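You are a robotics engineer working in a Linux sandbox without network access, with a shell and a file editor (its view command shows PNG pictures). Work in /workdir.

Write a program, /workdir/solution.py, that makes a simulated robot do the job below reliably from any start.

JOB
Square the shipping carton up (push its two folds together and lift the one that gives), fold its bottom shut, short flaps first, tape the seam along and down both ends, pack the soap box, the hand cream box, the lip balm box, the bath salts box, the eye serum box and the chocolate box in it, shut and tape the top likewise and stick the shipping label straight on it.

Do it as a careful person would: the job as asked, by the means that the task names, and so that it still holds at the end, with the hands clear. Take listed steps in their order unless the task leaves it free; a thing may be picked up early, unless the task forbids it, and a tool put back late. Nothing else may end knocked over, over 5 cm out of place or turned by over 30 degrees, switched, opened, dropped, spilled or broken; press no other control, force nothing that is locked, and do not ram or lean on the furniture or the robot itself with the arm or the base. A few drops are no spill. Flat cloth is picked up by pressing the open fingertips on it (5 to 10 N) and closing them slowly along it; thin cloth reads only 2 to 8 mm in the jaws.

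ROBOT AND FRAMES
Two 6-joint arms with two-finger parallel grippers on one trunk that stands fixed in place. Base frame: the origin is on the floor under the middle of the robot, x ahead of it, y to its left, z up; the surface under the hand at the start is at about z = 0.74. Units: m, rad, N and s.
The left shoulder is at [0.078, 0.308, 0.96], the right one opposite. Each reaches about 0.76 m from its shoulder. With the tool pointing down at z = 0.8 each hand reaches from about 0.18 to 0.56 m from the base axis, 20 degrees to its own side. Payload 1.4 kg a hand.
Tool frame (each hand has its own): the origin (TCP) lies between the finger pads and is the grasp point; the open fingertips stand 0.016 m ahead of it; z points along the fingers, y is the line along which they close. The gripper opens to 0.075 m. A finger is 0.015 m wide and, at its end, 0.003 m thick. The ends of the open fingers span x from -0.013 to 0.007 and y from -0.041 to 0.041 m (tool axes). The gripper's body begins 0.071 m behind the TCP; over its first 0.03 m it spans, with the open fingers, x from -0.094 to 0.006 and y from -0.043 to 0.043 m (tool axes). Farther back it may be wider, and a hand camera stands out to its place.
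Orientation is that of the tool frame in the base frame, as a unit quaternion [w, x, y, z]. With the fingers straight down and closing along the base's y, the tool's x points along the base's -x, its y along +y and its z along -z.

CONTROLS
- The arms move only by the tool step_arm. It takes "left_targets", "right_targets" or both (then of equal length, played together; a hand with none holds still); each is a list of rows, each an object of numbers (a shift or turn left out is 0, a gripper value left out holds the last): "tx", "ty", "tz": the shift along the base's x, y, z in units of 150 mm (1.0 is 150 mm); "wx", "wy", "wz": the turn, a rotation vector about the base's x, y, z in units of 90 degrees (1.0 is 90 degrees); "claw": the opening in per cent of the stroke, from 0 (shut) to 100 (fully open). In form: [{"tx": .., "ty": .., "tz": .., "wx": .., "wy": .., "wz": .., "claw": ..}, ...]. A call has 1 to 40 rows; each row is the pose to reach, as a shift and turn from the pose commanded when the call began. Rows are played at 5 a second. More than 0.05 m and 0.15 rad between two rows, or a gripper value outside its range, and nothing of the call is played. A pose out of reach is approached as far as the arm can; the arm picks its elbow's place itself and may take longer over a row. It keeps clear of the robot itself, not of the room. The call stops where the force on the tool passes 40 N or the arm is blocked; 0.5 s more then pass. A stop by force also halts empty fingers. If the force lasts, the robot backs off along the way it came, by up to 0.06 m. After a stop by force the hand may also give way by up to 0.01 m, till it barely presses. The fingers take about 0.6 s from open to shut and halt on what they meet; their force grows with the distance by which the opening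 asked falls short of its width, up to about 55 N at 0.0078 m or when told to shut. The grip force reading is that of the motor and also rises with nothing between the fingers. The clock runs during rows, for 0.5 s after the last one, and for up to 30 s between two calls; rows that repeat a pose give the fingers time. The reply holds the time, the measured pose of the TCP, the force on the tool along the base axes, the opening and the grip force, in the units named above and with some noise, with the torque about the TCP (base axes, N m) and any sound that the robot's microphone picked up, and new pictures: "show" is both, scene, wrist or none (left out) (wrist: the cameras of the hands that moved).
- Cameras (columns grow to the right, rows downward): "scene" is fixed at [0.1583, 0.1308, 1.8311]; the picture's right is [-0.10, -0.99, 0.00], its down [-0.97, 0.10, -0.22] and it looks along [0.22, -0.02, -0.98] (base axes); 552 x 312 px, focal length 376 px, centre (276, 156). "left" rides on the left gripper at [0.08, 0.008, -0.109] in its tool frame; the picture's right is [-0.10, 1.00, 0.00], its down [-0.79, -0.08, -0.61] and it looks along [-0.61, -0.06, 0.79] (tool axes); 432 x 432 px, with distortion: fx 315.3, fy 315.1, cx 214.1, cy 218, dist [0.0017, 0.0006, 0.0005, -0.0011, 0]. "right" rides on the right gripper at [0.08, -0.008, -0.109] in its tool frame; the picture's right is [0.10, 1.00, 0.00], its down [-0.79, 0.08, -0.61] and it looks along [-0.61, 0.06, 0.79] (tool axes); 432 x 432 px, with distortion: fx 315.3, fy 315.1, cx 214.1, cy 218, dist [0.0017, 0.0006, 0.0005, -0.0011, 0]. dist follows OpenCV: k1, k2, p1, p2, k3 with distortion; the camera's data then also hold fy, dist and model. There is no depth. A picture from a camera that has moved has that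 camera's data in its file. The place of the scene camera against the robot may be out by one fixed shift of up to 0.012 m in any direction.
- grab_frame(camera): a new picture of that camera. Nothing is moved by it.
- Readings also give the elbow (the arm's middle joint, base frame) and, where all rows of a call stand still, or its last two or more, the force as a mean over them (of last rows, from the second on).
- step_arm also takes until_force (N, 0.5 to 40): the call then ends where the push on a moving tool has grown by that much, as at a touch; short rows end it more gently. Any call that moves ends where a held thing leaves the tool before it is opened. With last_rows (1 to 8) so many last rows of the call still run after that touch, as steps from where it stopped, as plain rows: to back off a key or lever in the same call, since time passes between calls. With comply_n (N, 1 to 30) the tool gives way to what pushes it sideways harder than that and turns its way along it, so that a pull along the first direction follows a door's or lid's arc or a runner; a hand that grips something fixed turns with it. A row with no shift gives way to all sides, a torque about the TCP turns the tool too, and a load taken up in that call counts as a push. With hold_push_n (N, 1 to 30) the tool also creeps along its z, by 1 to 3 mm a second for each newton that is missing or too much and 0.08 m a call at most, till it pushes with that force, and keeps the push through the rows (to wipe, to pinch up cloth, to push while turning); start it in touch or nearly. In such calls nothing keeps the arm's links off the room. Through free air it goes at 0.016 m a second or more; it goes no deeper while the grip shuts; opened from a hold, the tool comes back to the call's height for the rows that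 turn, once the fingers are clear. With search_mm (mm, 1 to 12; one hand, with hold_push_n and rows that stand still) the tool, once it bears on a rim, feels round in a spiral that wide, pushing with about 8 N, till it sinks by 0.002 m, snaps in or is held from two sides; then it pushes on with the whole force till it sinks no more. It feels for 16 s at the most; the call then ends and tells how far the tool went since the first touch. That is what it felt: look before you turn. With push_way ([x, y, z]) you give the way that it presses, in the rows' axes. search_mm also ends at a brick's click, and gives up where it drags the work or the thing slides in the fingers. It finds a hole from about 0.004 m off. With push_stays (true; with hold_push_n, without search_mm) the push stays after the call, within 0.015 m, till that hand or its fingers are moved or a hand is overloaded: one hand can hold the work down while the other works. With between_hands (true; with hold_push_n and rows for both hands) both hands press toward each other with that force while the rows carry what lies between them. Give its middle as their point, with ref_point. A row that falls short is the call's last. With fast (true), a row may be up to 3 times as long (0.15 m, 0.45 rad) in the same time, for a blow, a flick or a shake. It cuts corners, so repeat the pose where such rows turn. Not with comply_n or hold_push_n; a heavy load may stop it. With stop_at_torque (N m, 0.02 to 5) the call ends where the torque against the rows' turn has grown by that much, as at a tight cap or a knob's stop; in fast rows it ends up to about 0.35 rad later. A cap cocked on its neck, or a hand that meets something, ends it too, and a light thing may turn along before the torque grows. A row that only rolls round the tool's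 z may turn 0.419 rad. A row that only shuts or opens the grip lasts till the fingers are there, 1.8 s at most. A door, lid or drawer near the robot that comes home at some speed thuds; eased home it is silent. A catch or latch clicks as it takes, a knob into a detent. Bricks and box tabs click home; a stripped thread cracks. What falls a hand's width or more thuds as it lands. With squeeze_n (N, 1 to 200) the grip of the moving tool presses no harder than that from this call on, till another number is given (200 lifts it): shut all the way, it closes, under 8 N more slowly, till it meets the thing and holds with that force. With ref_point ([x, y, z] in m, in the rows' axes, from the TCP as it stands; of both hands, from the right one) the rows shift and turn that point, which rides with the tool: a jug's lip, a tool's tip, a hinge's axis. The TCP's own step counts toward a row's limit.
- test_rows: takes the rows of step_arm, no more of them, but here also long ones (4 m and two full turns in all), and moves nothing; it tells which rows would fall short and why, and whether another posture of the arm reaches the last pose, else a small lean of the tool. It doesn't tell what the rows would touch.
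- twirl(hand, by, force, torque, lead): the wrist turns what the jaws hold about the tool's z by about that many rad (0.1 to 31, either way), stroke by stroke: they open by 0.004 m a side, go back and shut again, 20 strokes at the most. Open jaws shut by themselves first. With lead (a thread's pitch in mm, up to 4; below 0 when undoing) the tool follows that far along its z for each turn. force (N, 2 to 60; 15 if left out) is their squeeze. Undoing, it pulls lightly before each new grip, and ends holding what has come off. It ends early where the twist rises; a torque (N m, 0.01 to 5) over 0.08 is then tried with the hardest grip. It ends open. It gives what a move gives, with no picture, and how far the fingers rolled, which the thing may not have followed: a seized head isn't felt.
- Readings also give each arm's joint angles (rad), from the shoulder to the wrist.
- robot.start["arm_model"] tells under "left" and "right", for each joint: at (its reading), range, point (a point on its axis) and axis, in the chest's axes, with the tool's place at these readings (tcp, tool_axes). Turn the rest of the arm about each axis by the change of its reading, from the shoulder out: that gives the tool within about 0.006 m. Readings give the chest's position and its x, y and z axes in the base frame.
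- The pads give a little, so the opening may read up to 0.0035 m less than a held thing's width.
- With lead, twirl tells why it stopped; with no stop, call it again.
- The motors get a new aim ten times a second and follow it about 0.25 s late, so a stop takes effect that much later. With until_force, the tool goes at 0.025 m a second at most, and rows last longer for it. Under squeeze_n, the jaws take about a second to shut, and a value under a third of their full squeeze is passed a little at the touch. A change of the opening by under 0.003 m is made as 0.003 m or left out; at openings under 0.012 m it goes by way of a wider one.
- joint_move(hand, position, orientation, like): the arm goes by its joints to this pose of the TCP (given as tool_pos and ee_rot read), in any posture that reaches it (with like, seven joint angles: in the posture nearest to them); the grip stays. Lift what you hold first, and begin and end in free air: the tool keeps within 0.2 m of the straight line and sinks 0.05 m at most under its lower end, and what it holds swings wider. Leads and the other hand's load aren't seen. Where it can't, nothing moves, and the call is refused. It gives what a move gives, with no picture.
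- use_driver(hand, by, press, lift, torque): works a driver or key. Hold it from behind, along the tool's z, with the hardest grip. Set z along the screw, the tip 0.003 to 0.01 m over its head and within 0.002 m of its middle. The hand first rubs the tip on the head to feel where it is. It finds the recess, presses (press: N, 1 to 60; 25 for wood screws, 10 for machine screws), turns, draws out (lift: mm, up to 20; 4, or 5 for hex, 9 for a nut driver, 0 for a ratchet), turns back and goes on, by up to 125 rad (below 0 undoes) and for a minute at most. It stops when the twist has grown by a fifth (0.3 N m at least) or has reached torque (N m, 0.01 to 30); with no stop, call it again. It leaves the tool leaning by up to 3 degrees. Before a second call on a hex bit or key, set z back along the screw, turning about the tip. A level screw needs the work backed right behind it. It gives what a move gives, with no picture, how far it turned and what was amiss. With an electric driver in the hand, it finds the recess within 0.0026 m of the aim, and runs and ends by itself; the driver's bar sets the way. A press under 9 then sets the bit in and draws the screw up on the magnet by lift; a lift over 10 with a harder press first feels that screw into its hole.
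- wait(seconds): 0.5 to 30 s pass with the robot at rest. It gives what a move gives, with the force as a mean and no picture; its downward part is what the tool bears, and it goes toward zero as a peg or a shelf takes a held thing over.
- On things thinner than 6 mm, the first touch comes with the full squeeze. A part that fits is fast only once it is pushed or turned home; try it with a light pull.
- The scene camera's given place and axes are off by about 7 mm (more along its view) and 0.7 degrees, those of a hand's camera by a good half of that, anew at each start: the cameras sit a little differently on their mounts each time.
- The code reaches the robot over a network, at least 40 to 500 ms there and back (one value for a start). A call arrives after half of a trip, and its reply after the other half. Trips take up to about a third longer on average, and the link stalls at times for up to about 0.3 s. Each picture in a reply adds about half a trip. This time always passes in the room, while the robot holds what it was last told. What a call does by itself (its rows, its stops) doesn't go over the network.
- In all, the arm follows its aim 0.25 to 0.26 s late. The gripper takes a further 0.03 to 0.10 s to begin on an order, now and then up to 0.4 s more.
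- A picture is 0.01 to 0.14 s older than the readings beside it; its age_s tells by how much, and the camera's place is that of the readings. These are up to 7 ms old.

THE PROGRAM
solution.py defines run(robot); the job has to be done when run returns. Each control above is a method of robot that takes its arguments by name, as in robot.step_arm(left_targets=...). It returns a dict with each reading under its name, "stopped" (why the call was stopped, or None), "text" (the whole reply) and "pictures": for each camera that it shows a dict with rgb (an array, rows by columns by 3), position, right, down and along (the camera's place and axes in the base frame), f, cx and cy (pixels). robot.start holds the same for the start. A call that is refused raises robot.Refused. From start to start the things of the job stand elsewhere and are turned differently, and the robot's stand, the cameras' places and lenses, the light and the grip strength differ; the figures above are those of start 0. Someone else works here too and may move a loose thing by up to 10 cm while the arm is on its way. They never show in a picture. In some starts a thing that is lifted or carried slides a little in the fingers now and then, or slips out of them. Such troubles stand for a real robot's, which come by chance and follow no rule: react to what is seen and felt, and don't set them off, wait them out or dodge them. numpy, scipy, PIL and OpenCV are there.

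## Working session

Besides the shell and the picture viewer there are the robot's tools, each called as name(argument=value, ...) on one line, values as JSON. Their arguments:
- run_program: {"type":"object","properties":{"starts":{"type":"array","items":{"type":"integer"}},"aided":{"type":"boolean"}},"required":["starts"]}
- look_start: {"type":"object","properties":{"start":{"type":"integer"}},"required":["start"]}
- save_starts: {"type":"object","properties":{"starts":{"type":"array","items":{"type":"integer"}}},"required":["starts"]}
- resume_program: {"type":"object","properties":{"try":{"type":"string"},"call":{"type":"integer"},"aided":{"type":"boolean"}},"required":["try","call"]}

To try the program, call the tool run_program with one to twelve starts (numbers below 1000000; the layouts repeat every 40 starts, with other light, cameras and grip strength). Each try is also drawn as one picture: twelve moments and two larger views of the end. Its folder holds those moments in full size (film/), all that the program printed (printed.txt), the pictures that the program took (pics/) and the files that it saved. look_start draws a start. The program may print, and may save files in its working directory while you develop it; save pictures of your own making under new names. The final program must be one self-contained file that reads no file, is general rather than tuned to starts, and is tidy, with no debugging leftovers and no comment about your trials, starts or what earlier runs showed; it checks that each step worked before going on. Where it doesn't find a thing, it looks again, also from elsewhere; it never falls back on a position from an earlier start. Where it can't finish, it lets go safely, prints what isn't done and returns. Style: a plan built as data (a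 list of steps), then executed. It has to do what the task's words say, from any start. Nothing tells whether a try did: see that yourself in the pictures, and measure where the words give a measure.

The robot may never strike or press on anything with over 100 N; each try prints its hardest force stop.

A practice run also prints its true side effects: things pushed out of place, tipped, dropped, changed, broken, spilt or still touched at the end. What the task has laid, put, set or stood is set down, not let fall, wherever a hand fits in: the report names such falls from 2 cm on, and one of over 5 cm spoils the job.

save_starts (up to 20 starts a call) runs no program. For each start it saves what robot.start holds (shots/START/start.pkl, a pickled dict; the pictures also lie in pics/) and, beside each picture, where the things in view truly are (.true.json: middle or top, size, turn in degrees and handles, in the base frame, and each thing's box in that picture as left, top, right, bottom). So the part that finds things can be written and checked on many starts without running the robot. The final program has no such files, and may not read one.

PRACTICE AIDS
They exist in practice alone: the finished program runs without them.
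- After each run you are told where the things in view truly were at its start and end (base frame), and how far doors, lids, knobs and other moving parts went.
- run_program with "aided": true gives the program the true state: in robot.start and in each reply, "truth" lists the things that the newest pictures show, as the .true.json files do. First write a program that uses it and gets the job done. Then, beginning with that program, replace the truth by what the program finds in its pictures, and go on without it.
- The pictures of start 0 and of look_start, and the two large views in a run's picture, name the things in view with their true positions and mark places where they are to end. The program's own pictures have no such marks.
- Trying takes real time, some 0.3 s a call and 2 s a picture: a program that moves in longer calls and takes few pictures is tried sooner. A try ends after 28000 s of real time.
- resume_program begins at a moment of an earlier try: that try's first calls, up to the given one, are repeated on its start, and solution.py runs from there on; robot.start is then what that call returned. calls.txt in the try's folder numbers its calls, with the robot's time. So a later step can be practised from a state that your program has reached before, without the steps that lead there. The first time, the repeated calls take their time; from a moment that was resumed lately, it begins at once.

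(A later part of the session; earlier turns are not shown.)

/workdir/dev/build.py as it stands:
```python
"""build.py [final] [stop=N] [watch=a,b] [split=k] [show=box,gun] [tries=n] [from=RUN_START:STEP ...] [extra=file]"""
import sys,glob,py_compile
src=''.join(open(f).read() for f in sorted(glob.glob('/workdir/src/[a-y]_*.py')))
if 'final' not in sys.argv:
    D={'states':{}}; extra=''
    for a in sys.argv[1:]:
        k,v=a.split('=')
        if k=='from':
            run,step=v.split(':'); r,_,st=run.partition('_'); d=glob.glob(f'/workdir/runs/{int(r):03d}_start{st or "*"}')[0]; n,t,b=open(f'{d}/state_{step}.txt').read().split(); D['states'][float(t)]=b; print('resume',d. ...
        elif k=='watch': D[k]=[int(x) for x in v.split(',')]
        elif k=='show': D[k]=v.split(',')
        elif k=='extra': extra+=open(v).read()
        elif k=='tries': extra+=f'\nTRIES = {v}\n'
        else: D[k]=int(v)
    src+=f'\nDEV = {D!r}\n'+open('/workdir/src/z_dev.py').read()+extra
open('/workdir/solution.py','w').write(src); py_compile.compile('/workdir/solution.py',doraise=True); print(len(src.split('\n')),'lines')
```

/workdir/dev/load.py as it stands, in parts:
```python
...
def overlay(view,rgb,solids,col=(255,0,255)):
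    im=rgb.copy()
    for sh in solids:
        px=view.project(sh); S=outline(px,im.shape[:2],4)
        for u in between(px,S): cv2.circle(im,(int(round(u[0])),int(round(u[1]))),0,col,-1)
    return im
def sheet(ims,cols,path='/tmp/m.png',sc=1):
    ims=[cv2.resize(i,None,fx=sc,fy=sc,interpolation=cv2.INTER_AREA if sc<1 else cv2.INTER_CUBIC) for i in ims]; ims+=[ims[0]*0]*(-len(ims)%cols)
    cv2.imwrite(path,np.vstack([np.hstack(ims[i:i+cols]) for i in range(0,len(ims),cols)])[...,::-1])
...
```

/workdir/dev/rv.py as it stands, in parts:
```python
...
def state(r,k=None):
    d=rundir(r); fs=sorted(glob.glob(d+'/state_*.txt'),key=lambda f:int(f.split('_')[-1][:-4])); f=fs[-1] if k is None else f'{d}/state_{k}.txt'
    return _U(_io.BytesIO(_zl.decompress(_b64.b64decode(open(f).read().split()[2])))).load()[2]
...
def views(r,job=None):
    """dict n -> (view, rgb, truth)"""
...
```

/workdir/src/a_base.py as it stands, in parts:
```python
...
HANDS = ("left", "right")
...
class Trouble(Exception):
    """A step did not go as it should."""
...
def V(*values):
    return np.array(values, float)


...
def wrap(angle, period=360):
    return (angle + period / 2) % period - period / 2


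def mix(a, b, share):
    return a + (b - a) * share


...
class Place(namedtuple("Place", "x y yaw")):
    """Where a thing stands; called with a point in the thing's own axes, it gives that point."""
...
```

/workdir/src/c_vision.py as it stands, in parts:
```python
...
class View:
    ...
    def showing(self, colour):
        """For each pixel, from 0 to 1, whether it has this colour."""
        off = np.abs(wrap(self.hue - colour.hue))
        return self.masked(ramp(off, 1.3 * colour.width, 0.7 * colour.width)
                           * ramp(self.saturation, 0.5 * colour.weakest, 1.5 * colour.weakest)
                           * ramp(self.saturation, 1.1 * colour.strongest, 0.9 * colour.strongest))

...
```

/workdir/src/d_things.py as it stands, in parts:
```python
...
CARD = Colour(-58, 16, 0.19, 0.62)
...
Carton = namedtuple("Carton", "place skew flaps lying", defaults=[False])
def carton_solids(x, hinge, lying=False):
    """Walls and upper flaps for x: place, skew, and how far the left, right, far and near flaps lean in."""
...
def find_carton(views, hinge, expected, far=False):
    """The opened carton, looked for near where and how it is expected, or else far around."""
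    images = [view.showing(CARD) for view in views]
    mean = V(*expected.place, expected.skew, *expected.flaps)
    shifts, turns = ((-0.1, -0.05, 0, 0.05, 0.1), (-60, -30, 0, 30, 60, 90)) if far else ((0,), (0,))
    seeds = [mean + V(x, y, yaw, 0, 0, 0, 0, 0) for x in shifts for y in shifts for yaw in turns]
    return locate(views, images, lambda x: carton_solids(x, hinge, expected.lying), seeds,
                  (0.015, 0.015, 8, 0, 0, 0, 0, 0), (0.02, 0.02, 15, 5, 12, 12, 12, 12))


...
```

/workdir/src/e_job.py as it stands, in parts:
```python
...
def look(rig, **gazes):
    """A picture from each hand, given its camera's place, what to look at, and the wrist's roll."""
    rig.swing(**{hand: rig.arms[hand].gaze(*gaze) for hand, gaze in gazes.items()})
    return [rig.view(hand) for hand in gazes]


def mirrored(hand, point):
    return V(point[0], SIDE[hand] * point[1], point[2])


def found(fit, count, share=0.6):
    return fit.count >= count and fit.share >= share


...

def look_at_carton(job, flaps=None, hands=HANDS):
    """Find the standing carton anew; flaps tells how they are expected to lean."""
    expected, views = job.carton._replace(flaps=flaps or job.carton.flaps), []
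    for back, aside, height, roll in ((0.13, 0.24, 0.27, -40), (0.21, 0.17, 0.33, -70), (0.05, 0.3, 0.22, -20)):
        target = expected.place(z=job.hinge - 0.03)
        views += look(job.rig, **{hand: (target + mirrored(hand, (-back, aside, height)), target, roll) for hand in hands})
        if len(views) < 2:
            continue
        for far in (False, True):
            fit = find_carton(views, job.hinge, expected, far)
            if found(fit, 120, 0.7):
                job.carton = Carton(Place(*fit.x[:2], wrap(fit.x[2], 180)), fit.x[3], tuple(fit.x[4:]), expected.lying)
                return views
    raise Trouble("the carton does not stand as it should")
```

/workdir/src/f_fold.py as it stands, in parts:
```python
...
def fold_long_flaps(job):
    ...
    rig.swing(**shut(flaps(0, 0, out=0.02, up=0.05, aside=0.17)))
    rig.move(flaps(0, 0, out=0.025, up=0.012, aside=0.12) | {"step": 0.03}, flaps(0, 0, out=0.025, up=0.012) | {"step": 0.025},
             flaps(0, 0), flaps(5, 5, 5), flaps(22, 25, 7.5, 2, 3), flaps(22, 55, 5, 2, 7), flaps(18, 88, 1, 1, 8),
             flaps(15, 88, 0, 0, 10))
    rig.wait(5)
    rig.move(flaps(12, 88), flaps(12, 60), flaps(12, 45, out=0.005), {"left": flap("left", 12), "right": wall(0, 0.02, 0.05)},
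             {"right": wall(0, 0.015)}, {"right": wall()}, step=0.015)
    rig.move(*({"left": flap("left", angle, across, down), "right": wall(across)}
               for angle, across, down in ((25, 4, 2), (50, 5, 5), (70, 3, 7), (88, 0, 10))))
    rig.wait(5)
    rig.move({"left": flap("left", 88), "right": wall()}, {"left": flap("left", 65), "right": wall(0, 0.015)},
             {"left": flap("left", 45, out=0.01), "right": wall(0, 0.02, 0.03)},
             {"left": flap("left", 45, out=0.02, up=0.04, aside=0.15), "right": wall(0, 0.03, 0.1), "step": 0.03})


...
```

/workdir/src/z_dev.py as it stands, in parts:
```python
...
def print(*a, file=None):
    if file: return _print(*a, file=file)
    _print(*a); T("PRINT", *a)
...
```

```bash
cd /workdir; cut -c1-200 runs/069_start8/trace.txt | sed 's/ op0//g' | head -70; ls runs/069_start8/pics | head -40
```

```text
==== 5 fold the long bottom flaps
[65] t=165 | l [0.474 0.3   1.023] e[-1 -0  3] r1 F[-2 -2 -1] | r [ 0.363 -0.083  1.018] e[ 2  0 -2] r0 F[1 1 1] 
[66] t=166 | l [0.492 0.254 0.986] e[-1  1  4] r1 F[-0 -0  0] | r [ 0.343 -0.038  0.986] e[-1 -2  4] r0 F[1 0 1] 
[67] scene t=166 C[0.342, 0.094, 0.864] y-75 t90 in[0.416, 0.113, 0.906] Bb-5.5 Bw92.5 Fb-0.9 Lb84.3 Lw87.5 Rb84.5 Rw87.5
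[68] t=169 | l [0.524 0.139 0.982] e[-0  2  0] r0 F[-4  0 -2] | r [0.312 0.076 0.982] e[-0 -4  0] r0 F[-1 -2 -1] 
[69] scene t=169 C[0.342, 0.094, 0.864] y-75 t90 in[0.416, 0.113, 0.906] Bb-5.5 Bw92.5 Fb-0.9 Lb84.3 Lw87.5 Rb84.5 Rw87.5
[70] t=171 | l [0.506 0.131 0.973] e[6 1 3] r1 F[4 0 1] | r [0.333 0.084 0.97 ] e[-3 -3 -0] r0 F[-3 -2 -1] 
[71] scene t=171 C[0.337, 0.091, 0.864] y-75 t90 in[0.411, 0.111, 0.906] Bb-5 Bw92.6 Fb0.1 Lb84.3 Lw87.4 Rb84.5 Rw87.4
[72] t=172 | l [0.486 0.125 0.97 ] e[-10  -4   0] r3 F[-1  0 -0] | r [0.347 0.084 0.977] e[ 6 -4  7] r2 F[-4 -1 -0] 
[73] scene t=172 C[0.339, 0.088, 0.865] y-75 t91 in[0.414, 0.109, 0.907] Bb11.7 Bw91.8 Fb8.6 Lb84.2 Lw88.2 Rb84.6 Rw88.2
[74] t=174 | l [0.473 0.123 0.967] e[-6 -2 -1] r2 F[9 3 3] | r [0.368 0.087 0.968] e[ 8 -6  1] r2 F[-5 -1  4] 
[75] scene t=174 C[0.34, 0.086, 0.864] y-75 t90 in[0.414, 0.106, 0.906] Bb19.3 Bw90.6 Fb27.8 Lb85.1 Lw89.4 Rb84.5 Rw89.4
[76] t=176 | l [0.474 0.123 0.967] e[-5 -2 -1] r2 F[6 2 3] | r [0.387 0.093 0.948] e[ 4 -6 -3] r2 F[-5 -3  4] 
[77] scene t=176 C[0.339, 0.086, 0.864] y-75 t90 in[0.414, 0.106, 0.906] Bb19.3 Bw90.5 Fb55.5 Lb87.7 Lw89.5 Rb87.1 Rw89.5
[78] t=178 | l [0.485 0.125 0.971] e[ 2 -1  2] r1 F[-2 -0  1] | r [0.393 0.097 0.917] e[ 1 -4 -7] r1 F[-3 -2  5] 
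[79] scene t=178 C[0.338, 0.085, 0.864] y-75 t90 in[0.412, 0.106, 0.906] Bb11.2 Bw90.9 Fb90.3 Lb90 Lw89.1 Rb90 Rw89.1
[80] t=180 | l [0.489 0.126 0.971] e[ 3 -1  1] r1 F[-1 -0  0] | r [0.391 0.098 0.917] e[-1 -3 -7] r1 F[3 2 8] 
[81] scene t=180 C[0.338, 0.085, 0.864] y-75 t90 in[0.412, 0.106, 0.906] Bb8.2 Bw90.9 Fb90.3 Lb90 Lw89.1 Rb90 Rw89.1
[83] t=187 | l [0.492 0.126 0.972] e[ 4 -1  2] r1 F[ 1 -0  0] | r [0.395 0.101 0.926] e[ 3 -1  3] r0 F[-2 -4  1] 
[84] scene t=187 C[0.339, 0.087, 0.864] y-74 t90 in[0.413, 0.107, 0.906] Bb7.1 Bw91.6 Fb82.3 Lb89.4 Lw88.4 Rb89 Rw88.4
[85] t=189 | l [0.492 0.126 0.972] e[ 4 -1  2] r1 F[0 1 1] | r [0.385 0.101 0.949] e[-0  1  2] r0 F[2 2 1] 
[86] scene t=189 C[0.339, 0.087, 0.864] y-74 t90 in[0.413, 0.108, 0.906] Bb7.1 Bw91.9 Fb57.7 Lb88.7 Lw88.1 Rb86.4 Rw88.1
[87] t=191 | l [0.494 0.128 0.972] e[ 1 -1  1] r1 F[-2 -0 -1] | r [0.374 0.096 0.959] e[ 1  0 -2] r1 F[1 2 0] 
[88] scene t=191 C[0.338, 0.087, 0.864] y-74 t90 in[0.412, 0.108, 0.906] Bb5.7 Bw91.9 Fb52.6 Lb88.5 Lw88.1 Rb85.8 Rw88.1
[89] t=194 | l [0.493 0.127 0.971] e[ 5 -1  1] r1 F[ 0  0 -0] | r [0.319 0.081 0.939] e[ 0 -0 -3] r1 F[3 1 0] 
[90] scene t=194 C[0.338, 0.087, 0.864] y-74 t90 in[0.412, 0.108, 0.906] Bb5.7 Bw91.9 Fb52.5 Ft1.6 Lb88.5 Rb85.8 Rw88.1
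[91] t=196 | r [0.324 0.084 0.896] e[1 1 4] r0 F[0 0 1] 
[92] scene t=196 C[0.338, 0.087, 0.864] y-74 t90 in[0.412, 0.108, 0.906] Bb5.7 Bw91.9 Fb52.5 Ft1.6 Lb88.5 Rb85.8 Rw88.1
[93] t=197 | r [0.333 0.085 0.892] e[-5 -1  0] r1 F[-2 -2  0] 
[94] scene t=197 C[0.341, 0.089, 0.864] y-74 t90 in[0.415, 0.11, 0.906] Bb7.4 Bw92.2 Fb52.4 Ft0.4 Lb88.7 Rb85.6 Rw87.8
[95] t=199 | l [0.478 0.126 0.968] e[2 2 1] r0 F[7 3 2] | r [0.339 0.083 0.892] e[ 1 -3 -0] r1 F[-7 -3  0] 
[96] scene t=199 C[0.344, 0.087, 0.864] y-72 t90 in[0.417, 0.111, 0.906] Bb18.3 Bw91.7 Fb52.3 Ft-0 Lb88.4 Rb85.9 Rw88.3
[97] t=201 | l [0.469 0.125 0.959] e[13  6  4] r3 F[7 2 5] | r [0.34  0.083 0.891] e[ 2 -4 -1] r1 F[-5 -4  0] 
[98] scene t=201 C[0.344, 0.087, 0.864] y-72 t90 in[0.417, 0.111, 0.906] Bb28.3 Bw91.3 Fb52.3 Ft-0 Lb88.1 Rb86.4 Rw88.7
[99] t=203 | l [0.472 0.129 0.941] e[25 12  2] r6 F[5 4 6] | r [0.339 0.083 0.892] e[ 1 -3 -0] r1 F[-3 -2  1] 
[100] scene t=203 C[0.344, 0.087, 0.864] y-72 t90 in[0.417, 0.111, 0.906] Bb36.7 Bw91.1 Fb52.3 Ft0.2 Lb87.9 Rb86.9 Rw88.9
[101] t=204 | l [0.482 0.134 0.927] e[38 18  3] r9 F[5 2 6] | r [0.333 0.086 0.892] e[-5 -1  0] r1 F[-4 -3  2] 
[102] scene t=204 C[0.341, 0.088, 0.864] y-72 t90 in[0.414, 0.112, 0.906] Bb27.5 Bw91.4 Fb52.2 Ft1.5 Lb88.2 Lw88.6 Rb86.6
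[104] t=212 | l [0.484 0.131 0.93 ] e[39 16  6] r9 F[7 2 0] | r [0.332 0.086 0.892] e[-6 -1 -0] r1 F[-4 -5  4] 
[105] scene t=212 C[0.34, 0.088, 0.864] y-72 t90 in[0.413, 0.112, 0.906] Bb27 Bw91.5 Fb52.2 Ft1.5 Lb88.2 Rb86.6 Rw88.5
[106] t=214 | l [0.471 0.122 0.945] e[22  5  2] r5 F[ 3  1 -1] | r [0.319 0.082 0.892] e[-5 -0 -0] r1 F[-2 -2  3] 
[107] scene t=214 C[0.331, 0.085, 0.864] y-72 t86 in[0.4, 0.108, 0.911] Bb20.5 Bw91.7 Fb52.2 Ft2.1 Lb88.4 Rb86.4 Rw88.3
[108] t=216 | l [0.468 0.122 0.965] e[ 2  1 -0] r1 F[-0 -0 -0] | r [0.317 0.082 0.919] e[-2  0 -3] r1 F[ 0  0 -1] 
[109] scene t=216 C[0.323, 0.081, 0.864] y-71 t90 in[0.396, 0.107, 0.906] Bb16.5 Bw91.7 Fb52.1 Ft1.3 Lb88.4 Rb85.9 Rw88.3
[110] t=218 | l [0.433 0.268 1.011] e[-1 -0 -1] r1 F[-3 -3 -2] | r [0.309 0.078 0.988] e[-0 -1 -4] r1 F[ 0 -1 -1] 
[111] scene t=218 C[0.323, 0.081, 0.864] y-71 t90 in[0.396, 0.107, 0.906] Bb16.5 Fb52.1 Ft1.3 Lb88.4 Lw88.3 Rb85.9 Rw88.3
[112] t=224 | l [0.341 0.238 1.087] e[ 1 -0 -0] r1 F[-0 -1 -1] op75 | r [ 0.315 -0.021  1.079] e[ 1 -1 -0] r1 F[1 2 2] op75 
[113] left t=224 C[0.323, 0.081, 0.864] y-71 t90 in[0.396, 0.107, 0.906] Bb16.5 Bw91.7 Fb52.1 Lb88.4 Lw88.3 Rb85.9 Rw88.3
[114] right t=224 C[0.323, 0.081, 0.864] y-71 t90 in[0.396, 0.107, 0.906] Bb16.5 Bw91.7 Fb52.1 Lb88.4 Lw88.3 Rb85.9 Rw88.3
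    fit [ 0.4    0.101 22.179 -4.041 79.471 84.883 49.886 46.867] share 0.48 n 157
    fit [ 0.408  0.108 28.673 -1.051 85.116 85.605 42.778 46.657] share 0.38 n 124
[115] t=228 | l [0.244 0.198 1.109] e[ 2 -1  2] r1 F[ 1 -2  2] op75 | r [0.238 0.004 1.096] e[ 1 -0 -1] r1 F[0 1 0] op75 
[116] left t=228 C[0.323, 0.081, 0.864] y-71 t90 Bb16.5 Bw91.7 Fb52.1 Ft1.3 Lb88.4 Lw88.3 Rb85.9 Rw88.3
[117] right t=228 C[0.323, 0.081, 0.864] y-71 t90 Bb16.5 Bw91.7 Fb52.1 Ft1.3 Lb88.4 Lw88.3 Rb85.9 Rw88.3
    fit [ 0.398  0.105 19.481 -3.961 79.43  78.69  51.638 49.531] share 0.47 n 322
    fit [ 0.398  0.105 19.481 -3.961 79.43  78.69  51.638 49.531] share 0.47 n 322
[118] t=234 | l [0.377 0.261 1.05 ] e[ 0 -1  1] r0 F[-1 -0 -1] op75 | r [ 0.418 -0.07   1.055] e[8 2 1] r3 F[-5 -1 -3] op75 
[119] left t=234 C[0.323, 0.081, 0.864] y-71 t90 in[0.396, 0.107, 0.906] Bb16.5 Bw91.7 Fb52.1 Lb88.4 Lw88.3 Rb85.9 Rw88.3
[120] right t=234 C[0.323, 0.081, 0.864] y-71 t90 in[0.396, 0.107, 0.906] Bb16.5 Bw91.7 Fb52.1 Lb88.4 Lw88.3 Rb85.9 Rw88.3
    fit [ 0.396  0.103 20.488 -3.58  87.404 80.153 52.871 51.323] share 0.48 n 501
    fit [ 0.396  0.103 20.488 -3.58  87.404 80.153 52.871 51.323] share 0.48 n 501
PRINT fold the long bottom flaps: the carton does not stand as it should
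PRINT FAILED 5 fold the long bottom flaps
084_right.json
084_right.png
088_scene.json
088_scene.png
090_scene.json
090_scene.png
092_scene.json
092_scene.png
094_scene.json
094_scene.png
096_scene.json
096_scene.png
098_scene.json
098_scene.png
100_scene.json
100_scene.png
102_scene.json
102_scene.png
105_scene.json
105_scene.png
107_scene.json
107_scene.png
109_scene.json
109_scene.png
111_scene.json
111_scene.png
113_scene.json
113_scene.png
115_scene.json
115_scene.png
117_scene.json
117_scene.png
119_scene.json
119_scene.png
121_scene.json
121_scene.png
123_scene.json
123_scene.png
126_scene.json
126_scene.png
```

```bash
cd /workdir; cat dev/mont.py; python3 - <<'E'
from PIL import Image
import glob
fs=['111','115','117','119','121','123']
ims=[Image.open(f'/workdir/runs/069_start8/pics/{f}_scene.png').crop((190,70,370,230)).resize((450,400),Image.LANCZOS) for f in fs]
m=Image.new('RGB',(1350,800))
for i,im in enumerate(ims): m.paste(im,((i%3)*450,(i//3)*400))
m.save('/tmp/m.png')
E
```

```text
import sys,cv2,glob,numpy as np
out=sys.argv[1]; cols=int(sys.argv[2]); sc=float(sys.argv[3]); fs=sys.argv[4:]
ims=[]
for f in fs:
    im=cv2.imread(f); im=cv2.resize(im,None,fx=sc,fy=sc,interpolation=cv2.INTER_CUBIC if sc>1 else cv2.INTER_AREA)
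    cv2.putText(im,f.split('/')[-1][:-4],(3,14),0,0.45,(0,255,255),1); ims.append(im)
h=max(i.shape[0] for i in ims); w=max(i.shape[1] for i in ims)
rows=(len(ims)+cols-1)//cols
M=np.zeros((rows*h,cols*w,3),np.uint8)
for k,i in enumerate(ims): M[k//cols*h:k//cols*h+i.shape[0],k%cols*w:k%cols*w+i.shape[1]]=i
cv2.imwrite(out,M)
```

View /tmp/m.png

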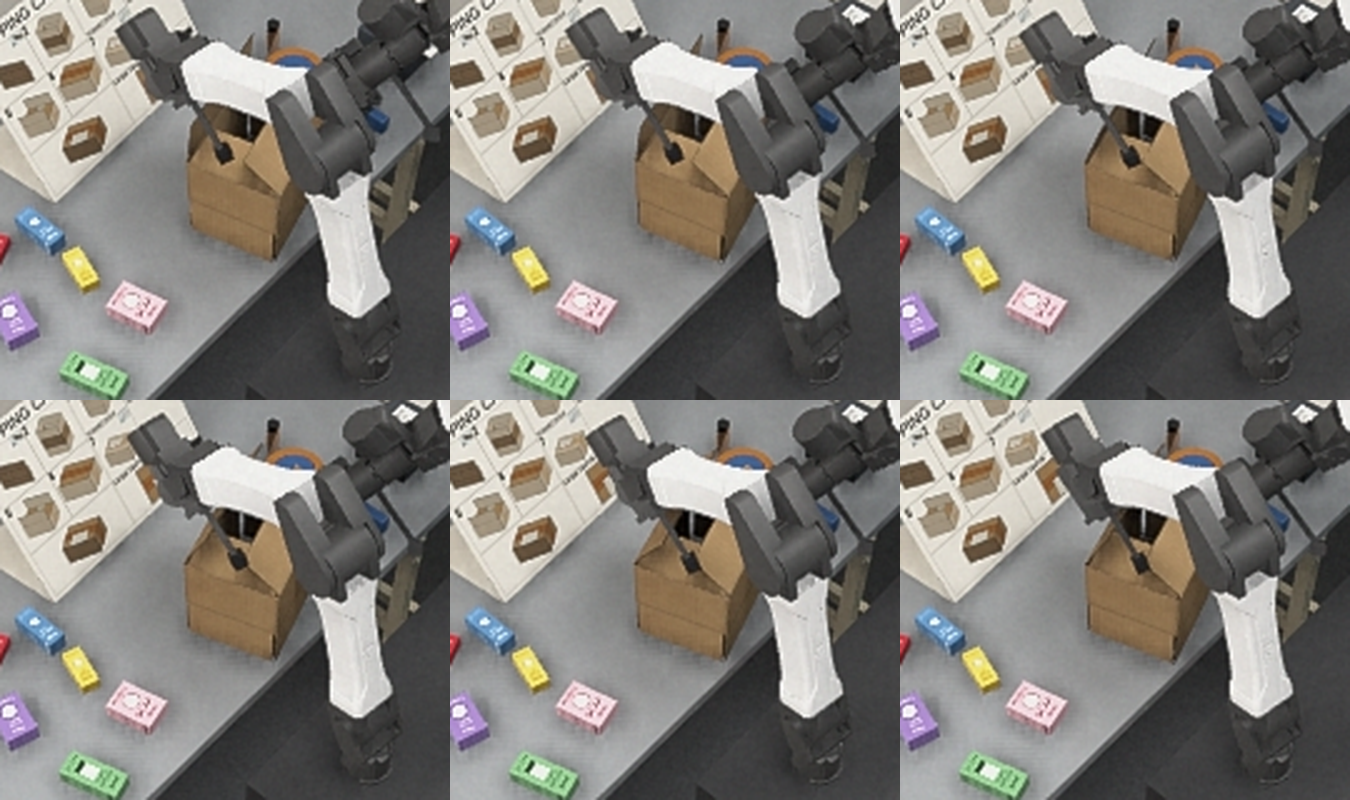

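```bash
cd /workdir; cat dev/rv.py dev/load.py dev/fake.py dev/geo.py
```

```text
"""views of a run, rebuilt offline with the calibrated arms of its state file"""
exec(open('/workdir/dev/load.py').read())
import pickle as _pk, io as _io, zlib as _zl, base64 as _b64
class _U(_pk.Unpickler):
    def persistent_load(s,n): return None if n=='SPY' else globals()[n]
def rundir(r):
    a,_,st=str(r).partition('_'); return glob.glob(f'/workdir/runs/{int(a):03d}_start{st or "*"}')[0]
def state(r,k=None):
    d=rundir(r); fs=sorted(glob.glob(d+'/state_*.txt'),key=lambda f:int(f.split('_')[-1][:-4])); f=fs[-1] if k is None else f'{d}/state_{k}.txt'
    return _U(_io.BytesIO(_zl.decompress(_b64.b64decode(open(f).read().split()[2])))).load()[2]
def log(r):
    out=[]; f=open(rundir(r)+'/log.pkl','rb')
    while True:
        try: out.append(_pk.load(f))
        except EOFError: return out
def views(r,job=None):
    """dict n -> (view, rgb, truth)"""
    d=rundir(r); job=job or state(r); L=log(r); files=sorted(glob.glob(d+'/pics/*.png')); files=[f for f in files if not os.path.basename(f).startswith('000')]
    grabs=[]; rd={}
    for e in L:
        rd.update(e)
        if e['call']=='grab_frame': grabs.append(dict(rd))
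    files=files[-len(grabs):]; out={}
    for f,e in zip(files,grabs):
        h=f[:-4].split('_')[-1]
        if h=='scene': continue
        pic=json.load(open(f[:-4]+'.json')); pic['rgb']=cv2.imread(f)[...,::-1].copy()
        w,x,y,z=e[h+'_ee_rot']; v=View(pic,job.rig.arms[h],np.delete(e[h+'_joint angles'],2),(V(*e[h+'_tool_pos']),Rotation.from_quat([x,y,z,w]).as_matrix())); v.rgb=pic['rgb']; v.truth=e.get('truth'); v.file=f; out[e['n']]=v
    return out
import sys,pickle,glob,time,json,os
sys.path.insert(0,'/workdir/dev')
for _f in sorted(glob.glob('/workdir/src/[a-y]_*.py')): exec(compile(open(_f).read(),_f,'exec'))
np.set_printoptions(suppress=True,linewidth=200)
def overlay(view,rgb,solids,col=(255,0,255)):
    im=rgb.copy()
    for sh in solids:
        px=view.project(sh); S=outline(px,im.shape[:2],4)
        for u in between(px,S): cv2.circle(im,(int(round(u[0])),int(round(u[1]))),0,col,-1)
    return im
def sheet(ims,cols,path='/tmp/m.png',sc=1):
    ims=[cv2.resize(i,None,fx=sc,fy=sc,interpolation=cv2.INTER_AREA if sc<1 else cv2.INTER_CUBIC) for i in ims]; ims+=[ims[0]*0]*(-len(ims)%cols)
    cv2.imwrite(path,np.vstack([np.hstack(ims[i:i+cols]) for i in range(0,len(ims),cols)])[...,::-1])
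def layouts():
    L=pickle.load(open('/workdir/dev/lay.pkl','rb'))
    return {n:{k:(Place(*v) if k!='boxes' else {a:Place(*b) for a,b in v.items()}) for k,v in d.items()} for n,d in L.items()}
"""ideal robot for dry runs: reports lean given away and clearances"""
exec(open('/workdir/dev/load.py').read()); import geo
from scipy.spatial import cKDTree
class Fake:
    class Refused(Exception): pass
    def __init__(s):
        s.start={'t':0,'text':''}; s.t=0
        for h in HANDS: s.set(s.start,h,HOME); s.start[h+'_opening']=0.075
    def set(s,d,h,q):
        p,R=Arm(h).pose(q); x,y,z,w=Rotation.from_matrix(R).as_quat(); d.update({h+'_tool_pos':p,h+'_ee_rot':[w,x,y,z],h+'_joint angles':np.insert(q,2,0),h+'_contact_force':[0,0,0]})
    def wait(s,seconds): s.t+=seconds; return {'text':''}
LOG=[]
def cloud(rig,h,q,op):
    p,R,_,pts=rig.arms[h].chain(q); P,tip=geo.hand_points(h,op); return P@R.T+p,tip
def fplay(s,paths,**o):
    W={}; rec={}
    for h in HANDS:
        op=s.opening(h); W[h]=[]
        if h not in paths: W[h]=[cloud(s,h,s.q(h),op)[0]]*len(next(iter(paths.values()))); continue
        give=miss=jump=0; ql=s.q(h)
        for t in paths[h]:
            q=s.arms[h].solve(t)[0]; p,R=s.arms[h].pose(q); op=op if t.claw is None else max(t.claw,getattr(s,'held',{}).get(h,0)); jump=max(jump,np.abs(q-ql).max()); ql=q
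            give=max(give,np.degrees(np.linalg.norm(rotation_vector(R@t.R.T)))); miss=max(miss,np.linalg.norm(p+R@t.ref-t.point)); P,tip=cloud(s,h,q,op); W[h].append(P)
        s.robot.set(s.reading,h,q); s.reading[h+'_opening']=op; s.aims[h]=t._replace(claw=None)
        ob=[(V(0,0,0.24),np.eye(3),V(2,2,0.5)),(V(0,0,0.5),np.eye(3),V(0.18,0.45,0.39))]+getattr(s,'obst',[])
        D=np.array([np.min([geo.box_dist(w,*b) for b in ob],0) for w in W[h]]); rec[h]=(give,miss*1000,D[:,tip].min()*1000,D[:,~tip].min()*1000,jump)
    hh=min(cKDTree(a).query(c)[0].min() for a,c in list(zip(W['left'],W['right']))[::2]); s.robot.t+=0.2*len(W['left'])+0.7
    LOG.append((rec,hh*1000,len(W['left'])))
Rig.play=fplay
def report(full=False):
    if full:
        for rec,hh,n in LOG: print(f'  {n:3d} rows',' '.join(f"{h[0]}: give {r[0]:2.0f} miss {r[1]:2.0f} tip {r[2]:3.0f} body {r[3]:3.0f} dq {r[4]:.2f} |" for h,r in rec.items()),f'hands {hh:.0f}')
    s=' '.join(f"{h[0]} give {max([r[h][0] for r,_,_ in LOG if h in r]+[0]):2.0f} miss {max([r[h][1] for r,_,_ in LOG if h in r]+[0]):2.0f} body {min([r[h][3] for r,_,_ in LOG if h in r]+[999]):3.0f} |" for h in HANDS)+f" hands {min(x[1] for x in LOG):.0f}"; LOG.clear(); return s
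def fake_job(n):
    d=layouts()[n]; job=Job(Fake()); job.flat,job.gun,job.gun_home,job.label,job.boxes=d['flat'],d['gun'],d['gun'],d['label'],d['boxes']
    nearest=min(c[1] for b in BOXES for c in job.boxes[b.name].carry(box_solid(b)) if c[0]<0.53); job.spot=Place(0.415,min(max(0.02,job.label.y+0.38),nearest-0.16),15); return job
def solid_ob(place,z0,z1,hx,hy): return (place(z=(z0+z1)/2),place.axes,V(hx,hy,(z1-z0)/2))
import numpy as np
def hand_points(h, op):
    P = []; tip = []
    for z in np.linspace(0.016, -0.071, 12):
        d = 0.016 - z; t = 0.003 + d * 0.23
        for x in np.linspace(0.007, -0.008 - d, 2 + int(d / 0.015)):
            for y in (op / 2, min(op / 2 + t, max(0.043, op / 2 + 0.005))):
                for s in (1, -1): P.append((x, s * y, z)); tip.append(d < 0.02)
    for z in np.linspace(-0.071, -0.10, 3):
        for x in np.linspace(-0.094, 0.006, 6):
            for y in np.linspace(-0.043, 0.043, 5): P.append((x, y, z)); tip.append(False)
    for z in np.linspace(-0.10, -0.2, 6):
        for a in np.linspace(0, 6.28, 10): P.append((-0.044 + 0.036 * np.cos(a), 0.036 * np.sin(a), z)); tip.append(False)
    for x in np.linspace(0.0, 0.10, 7):
        for y in (-0.02, 0.02):
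            for z in (-0.105, -0.135): P.append((x, y, z)); tip.append(False)
    return np.array(P), np.array(tip)
def box_dist(P, c, R, half):
    d = np.abs((P - c) @ R) - half
    return np.linalg.norm(np.maximum(d, 0), axis=1) + np.minimum(d.max(1), 0)
```

```bash
cd /workdir; cat > /tmp/a.py <<'E'
exec(open('/workdir/dev/rv.py').read())
job=state('68'); vs=views('68',job); print(list(vs))
print(job.carton)
ks=[k for k in vs if 60<k<66]; print(ks)
ims=[]
for k in ks:
    v=vs[k]; print([ (t['name'],t.get('top') or t.get('centre'),t.get('yaw')) for t in v.truth if 'inside' in t['name']])
    c=job.carton; ims.append(overlay(v,v.rgb,[carton_solids(V(*c.place,c.skew,*c.flaps),0.912)]))
for k in ks:
    v=vs[k]; ims.append(overlay(v,v.rgb,[carton_solids(V(0.416,0.113,15,-2.5,84.3,84.5,-5.5,-0.9),0.912)],(0,255,0)))
sheet(ims,2,sc=1.4)
E
python3 /tmp/a.py
```

```text
[56, 57, 63, 64, 73, 74, 76, 77, 79, 80]
Carton(place=Place(x=np.float64(0.418184366965651), y=np.float64(0.10845879621545848), yaw=np.float64(15.195515453547728)), skew=np.float64(-4.547416938769965), flaps=(np.float64(82.93802881774727), np.float64(85.27433435492678), np.float64(-5.621803951785407), np.float64(-1.1712250226938445)), lying=False)
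[63, 64]
[('shipping carton inside', [0.416, 0.113, 0.906], -75.0)]
[('shipping carton inside', [0.416, 0.113, 0.906], -75.0)]
```

View /tmp/m.png

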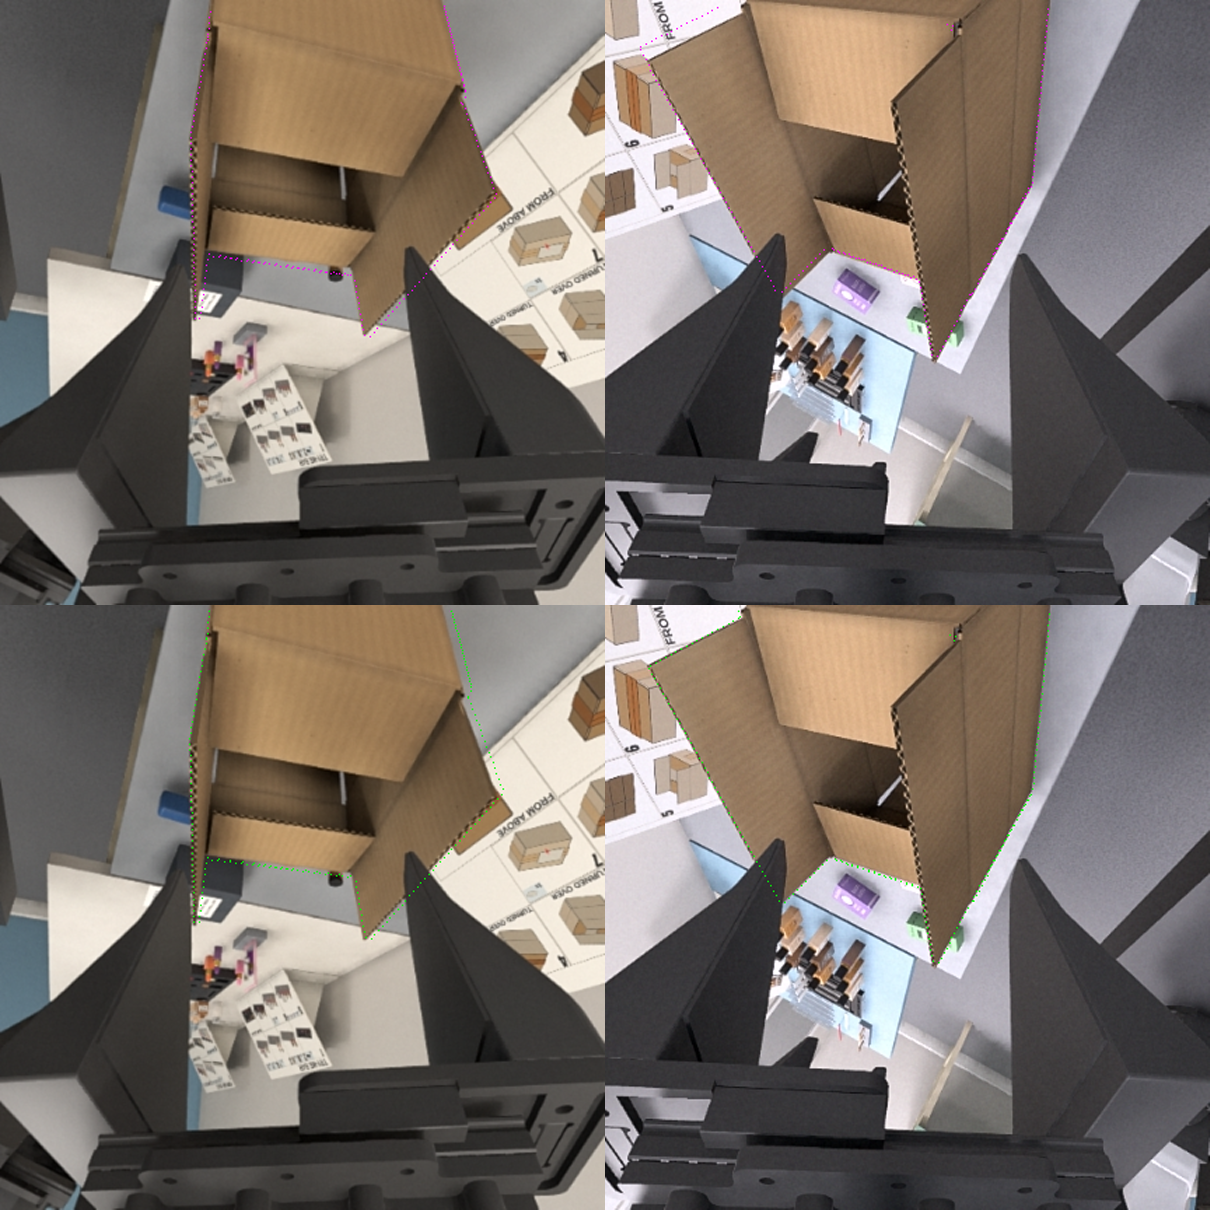

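```bash
cd /workdir; python3 - <<'E'
import re
p='src/f_fold.py'; s=open(p).read()
s=s.replace("((25, 4, 2), (50, 5, 5), (70, 3, 7), (88, 0, 10))","((15, 6, 2), (30, 8, 3), (48, 7, 5.5), (62, 5.5, 7), (75, 3, 8.5), (88, 0, 10))")
open(p,'w').write(s)
p='src/d_things.py'; s=open(p).read()
s=s.replace("(0.015, 0.015, 8, 0, 0, 0, 0, 0), (0.02","(0.015, 0.015, 8, 0, 0, 0, 24, 24), (0.02")
open(p,'w').write(s)
p='src/e_job.py'; s=open(p).read()
s=s.replace("found(fit, 120, 0.7)","found(fit, 120, 0.62)")
open(p,'w').write(s)
E
cat > /tmp/a.py <<'E'
exec(open('/workdir/dev/rv.py').read())
job=state('68'); vs=views('69',job); print(list(vs))
for ks in ([113,114],[113,114,116,117]):
    f=find_carton([vs[k] for k in ks],0.912,job.carton._replace(flaps=(85,85,50,50))); print(f.x.round(3),f.share,f.count)
E
python3 /tmp/a.py; python3 dev/build.py from=68:5 watch=5 split=3 tries=1 since=75
```

```text
[113, 114, 116, 117, 119, 120]
[ 0.4    0.101 22.119 -3.866 79.091 84.321 92.057 46.635] 0.48986486486486486 145
[ 0.398  0.105 19.448 -3.882 78.066 81.104 95.624 49.518] 0.5094043887147336 325
resume 068_start8 call 64
1237 lines
```

```bash
cd /workdir; cat > /tmp/a.py <<'E'
exec(open('/workdir/dev/rv.py').read())
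job=state('68'); vs=views('69',job)
ims=[]
x=V(0.397,0.105,19,-1.7,88.4,85.9,16.5,52.1)
for k in (113,114,116,117):
    v=vs[k]; ims.append(overlay(v,v.rgb,[carton_solids(x,0.912)],(0,255,0)))
for k in (113,114,116,117):
    v=vs[k]; ims.append(np.uint8(np.nan_to_num(v.showing(CARD),nan=0.3)*255)[...,None].repeat(3,2))
sheet(ims,4,sc=0.85)
f=find_carton([vs[k] for k in (113,114)],0.912,job.carton._replace(place=Place(*x[:3]),flaps=tuple(x[4:]))); print(f.x.round(3),f.share,f.count)
E
python3 /tmp/a.py
```

```text
[ 0.395  0.103 19.331 -4.475 88.997 86.045 17.659 52.122] 0.7119205298013245 215
```

View /tmp/m.png

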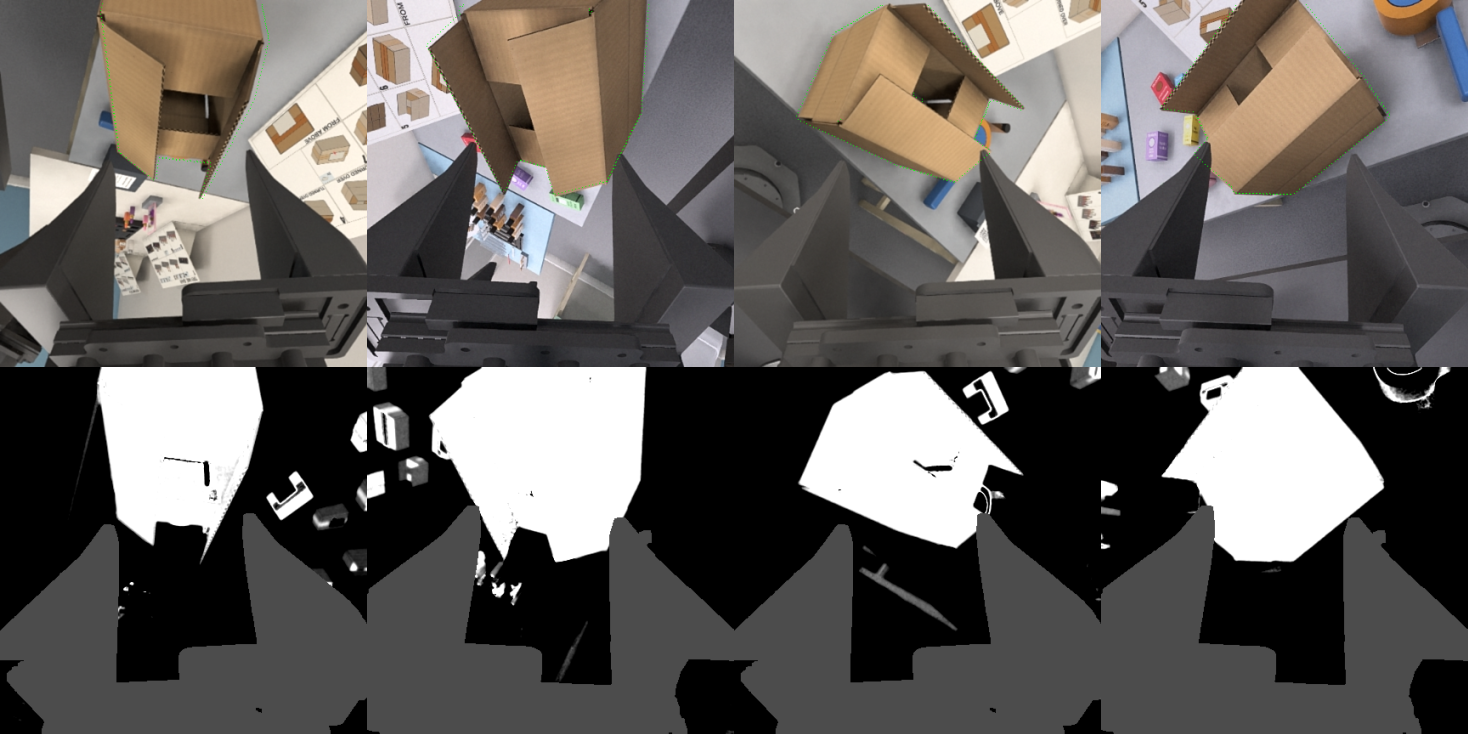

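```bash
cd /workdir; python3 - <<'E'
p='src/d_things.py'; s=open(p).read()
s=s.replace("(0.015, 0.015, 8, 0, 0, 0, 24, 24), (0.02","(0.015, 0.015, 8, 0, 0, 0, 0, 0), (0.02")
open(p,'w').write(s)
p='src/e_job.py'; s=open(p).read()
i=s.index("def look_at_carton")
s=s[:i]+'''def look_at_carton(job, flaps=None, hands=HANDS):
    """Find the carton anew.  Each flap may lean as flaps tells, or still about as it did."""
    old, views = job.carton, []
    leans = [{new, mix(was, new, 0.25)} if abs(new - was) > 20 else {new} for was, new in zip(old.flaps, flaps or old.flaps)]
    guesses = [old._replace(flaps=guess) for guess in itertools.product(*leans)]
    for back, aside, height, roll in ((0.17, 0.21, 0.33, -60), (0.1, 0.26, 0.27, -35), (0.23, 0.1, 0.36, -80)):
        target = old.place(z=job.hinge - 0.04)
        views += look(job.rig, **{hand: (target + mirrored(hand, (-back, aside, height)), target, roll) for hand in hands})
        if len(views) < 2:
            continue
        for far in (False, True):
            fit = max((find_carton(views, job.hinge, guess, far) for guess in guesses), key=lambda fit: fit.share)
            if found(fit, 120, 0.62):
                job.carton = Carton(Place(*fit.x[:2], wrap(fit.x[2], 180)), fit.x[3], tuple(fit.x[4:]), old.lying)
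                return views
    raise Trouble("the carton does not stand as it should")


'''
open(p,'w').write(s)
E
python3 dev/build.py from=68:5 watch=5 split=3 tries=1 since=74
```

```text
resume 068_start8 call 64
1239 lines
```

resume_program(try="068_start8", call=64, aided=true)

```text
start 8: the program ran to its end; ended at 200 s after 10 calls; force stops 0; side effects: none; picture: runs/070_start8/film.png
truly, at the start (base frame, m): shipping carton middle [0.471, 0.225, 0.742], turned -83.0 degrees; soap box middle [0.407, 0.404, 0.754], turned -78.0 degrees; hand cream box middle [0.37, 0.532, 0.755], turned -74.0 degrees; lip balm box middle [0.522, 0.413, 0.752], turned -108.0 degrees; bath salts box middle [0.531, 0.547, 0.756], turned -106.0 degrees; eye serum box middle [0.625, 0.405, 0.756], turned -90.0 degrees; chocolate box middle [0.678, 0.488, 0.751], turned -66.0 degrees; shipping label middle [0.41, -0.317, 0.815], turned -89.0 degrees; shipping carton back bottom flap middle [0.404, 0.066, 0.751], turned to 0.0 degrees (shut 90.0, open 0.0); shipping carton left bottom flap middle [0.385, 0.25, 0.748], turned to 0.0 degrees (shut 90.0, open 0.0); shipping carton front bottom flap middle [0.386, 0.215, 0.742], turned to 0.0 degrees (shut 90.0, open 0.0); shipping carton back wall middle [0.49, 0.077, 0.751], turned to 178.0 degrees (shut 90.0, open 0.0); shipping carton left wall middle [0.467, 0.26, 0.748], turned to 2.0 degrees (shut 90.0, open 0.0); blue tape gun middle [0.485, -0.108, 0.769], turned 0.0 degrees; shipping carton left top flap middle [0.549, 0.27, 0.748], turned to 0.0 degrees (shut 90.0, open 0.0); shipping carton back top flap middle [0.575, 0.087, 0.751], turned to 0.0 degrees (shut 90.0, open 0.0)
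truly, at the end (base frame, m): shipping carton middle [0.378, 0.083, 0.864], turned -69.0 degrees; soap box middle [0.407, 0.405, 0.754], turned -77.0 degrees; hand cream box middle [0.37, 0.532, 0.755], turned -74.0 degrees; lip balm box middle [0.522, 0.413, 0.752], turned -108.0 degrees; bath salts box middle [0.531, 0.547, 0.756], turned -106.0 degrees; eye serum box middle [0.625, 0.405, 0.756], turned -90.0 degrees; chocolate box middle [0.678, 0.488, 0.751], turned -66.0 degrees; shipping label middle [0.41, -0.317, 0.815], turned -89.0 degrees; shipping carton front bottom flap middle [0.405, 0.094, 0.936], turned to 50.5 degrees (shut 90.0, open 0.0); shipping carton left bottom flap middle [0.424, 0.178, 0.91], turned to 87.9 degrees (shut 90.0, open 0.0); shipping carton left wall middle [0.411, 0.214, 0.864], turned to 88.8 degrees (shut 90.0, open 0.0); shipping carton right bottom flap middle [0.477, 0.04, 0.91], turned to 86.7 degrees (shut 90.0, open 0.0); shipping carton back bottom flap middle [0.503, 0.127, 0.944], turned to 33.9 degrees (shut 90.0, open 0.0); shipping carton right wall middle [0.49, 0.004, 0.864], turned to 88.8 degrees (shut 90.0, open 0.0); shipping carton front top flap middle [0.377, 0.083, 0.778], turned to -0.9 degrees (shut 90.0, open 0.0); shipping carton back wall middle [0.523, 0.135, 0.864], turned to 91.2 degrees (shut 90.0, open 0.0)
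truly, parts that move: shipping carton back bottom flap turns from 90 (shut) to 0 (open) degrees: 0 at the start, -5.5 to 68.6 on the way, 33.9 at the end; shipping carton left bottom flap turns from 90 (shut) to 0 (open) degrees: 0 at the start, 0 to 90 on the way, 87.9 at the end; shipping carton front bottom flap turns from 90 (shut) to 0 (open) degrees: 0 at the start, -0.9 to 90.3 on the way, 50.5 at the end; shipping carton back wall turns from 90 (shut) to 0 (open) degrees: 178 at the start, 91.1 to 178 on the way, 91.2 at the end; shipping carton left wall turns from 90 (shut) to 0 (open) degrees: 2 at the start, 2 to 88.9 on the way, 88.8 at the end; shipping carton left top flap turns from 90 (shut) to 0 (open) degrees: 0 at the start, 0 to 0 on the way, 0 at the end; shipping carton back top flap turns from 90 (shut) to 0 (open) degrees: 0 at the start, 0 to 0 on the way, 0 at the end; shipping carton right bottom flap turns from 90 (shut) to 0 (open) degrees: 84.5 at the start, 84.5 to 90 on the way, 86.7 at the end
ok 74 199
```

```bash
cd /workdir; cut -c1-200 runs/070_start8/trace.txt | sed 's/ op0//g' | head -70
```

```text
==== 5 fold the long bottom flaps
[65] t=165 | l [0.474 0.3   1.023] e[-1 -0  3] r1 F[-2 -2 -2] | r [ 0.363 -0.083  1.018] e[ 2  0 -2] r0 F[ 1 -0  1] 
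[66] t=170 | l [0.489 0.128 0.973] e[3 2 3] r1 F[-4 -0 -1] | r [0.388 0.099 0.916] e[-4 -2 -8] r1 F[0 0 8] 
[68] t=181 | l [0.494 0.128 0.973] e[5 0 3] r1 F[2 0 1] | r [0.333 0.084 0.891] e[-5 -2 -1] r1 F[-3 -3  0] 
[69] t=184 | l [0.42  0.114 0.927] e[-24  -1   4] r6 F[-6  2 12] | r [0.337 0.086 0.892] e[-1 -1  0] r0 F[-2 -1 -0] 
[71] t=193 | l [0.435 0.266 1.008] e[ 1 -3 -4] r1 F[ 2  1 -1] | r [0.309 0.079 0.989] e[-0  0 -3] r0 F[-1 -1 -1] 
[72] t=199 | l [0.289 0.219 1.116] e[ 1 -1 -2] r0 F[ 1 -1  2] op75 | r [ 0.266 -0.015  1.096] e[-1  0 -3] r0 F[-0  1 -0] op75 
[73] left t=199 C[0.378, 0.083, 0.864] y-69 t90 in[0.45, 0.11, 0.906] Bb33.9 Fb50.5 Ft-0.9 Lb87.9 Lw88.8 Rb86.7 Rw88.8
[74] right t=199 C[0.378, 0.083, 0.864] y-69 t90 in[0.45, 0.11, 0.906] Bb33.9 Fb50.5 Ft-0.9 Lb87.9 Lw88.8 Rb86.7 Rw88.8
    fit [ 0.45   0.109 21.146 -1.254 84.546 85.092  5.178 54.091] share 0.55 n 148
    fit [ 0.45   0.109 21.085 -1.031 84.664 85.092  5.917 12.929] share 0.46 n 129
    fit [ 0.449  0.109 21.376 -0.835 84.648 85.04  53.625 54.523] share 0.69 n 191
    fit [ 0.449  0.109 21.619 -0.336 83.782 85.037 54.064 12.996] share 0.61 n 186
PRINT ok 74 199
```

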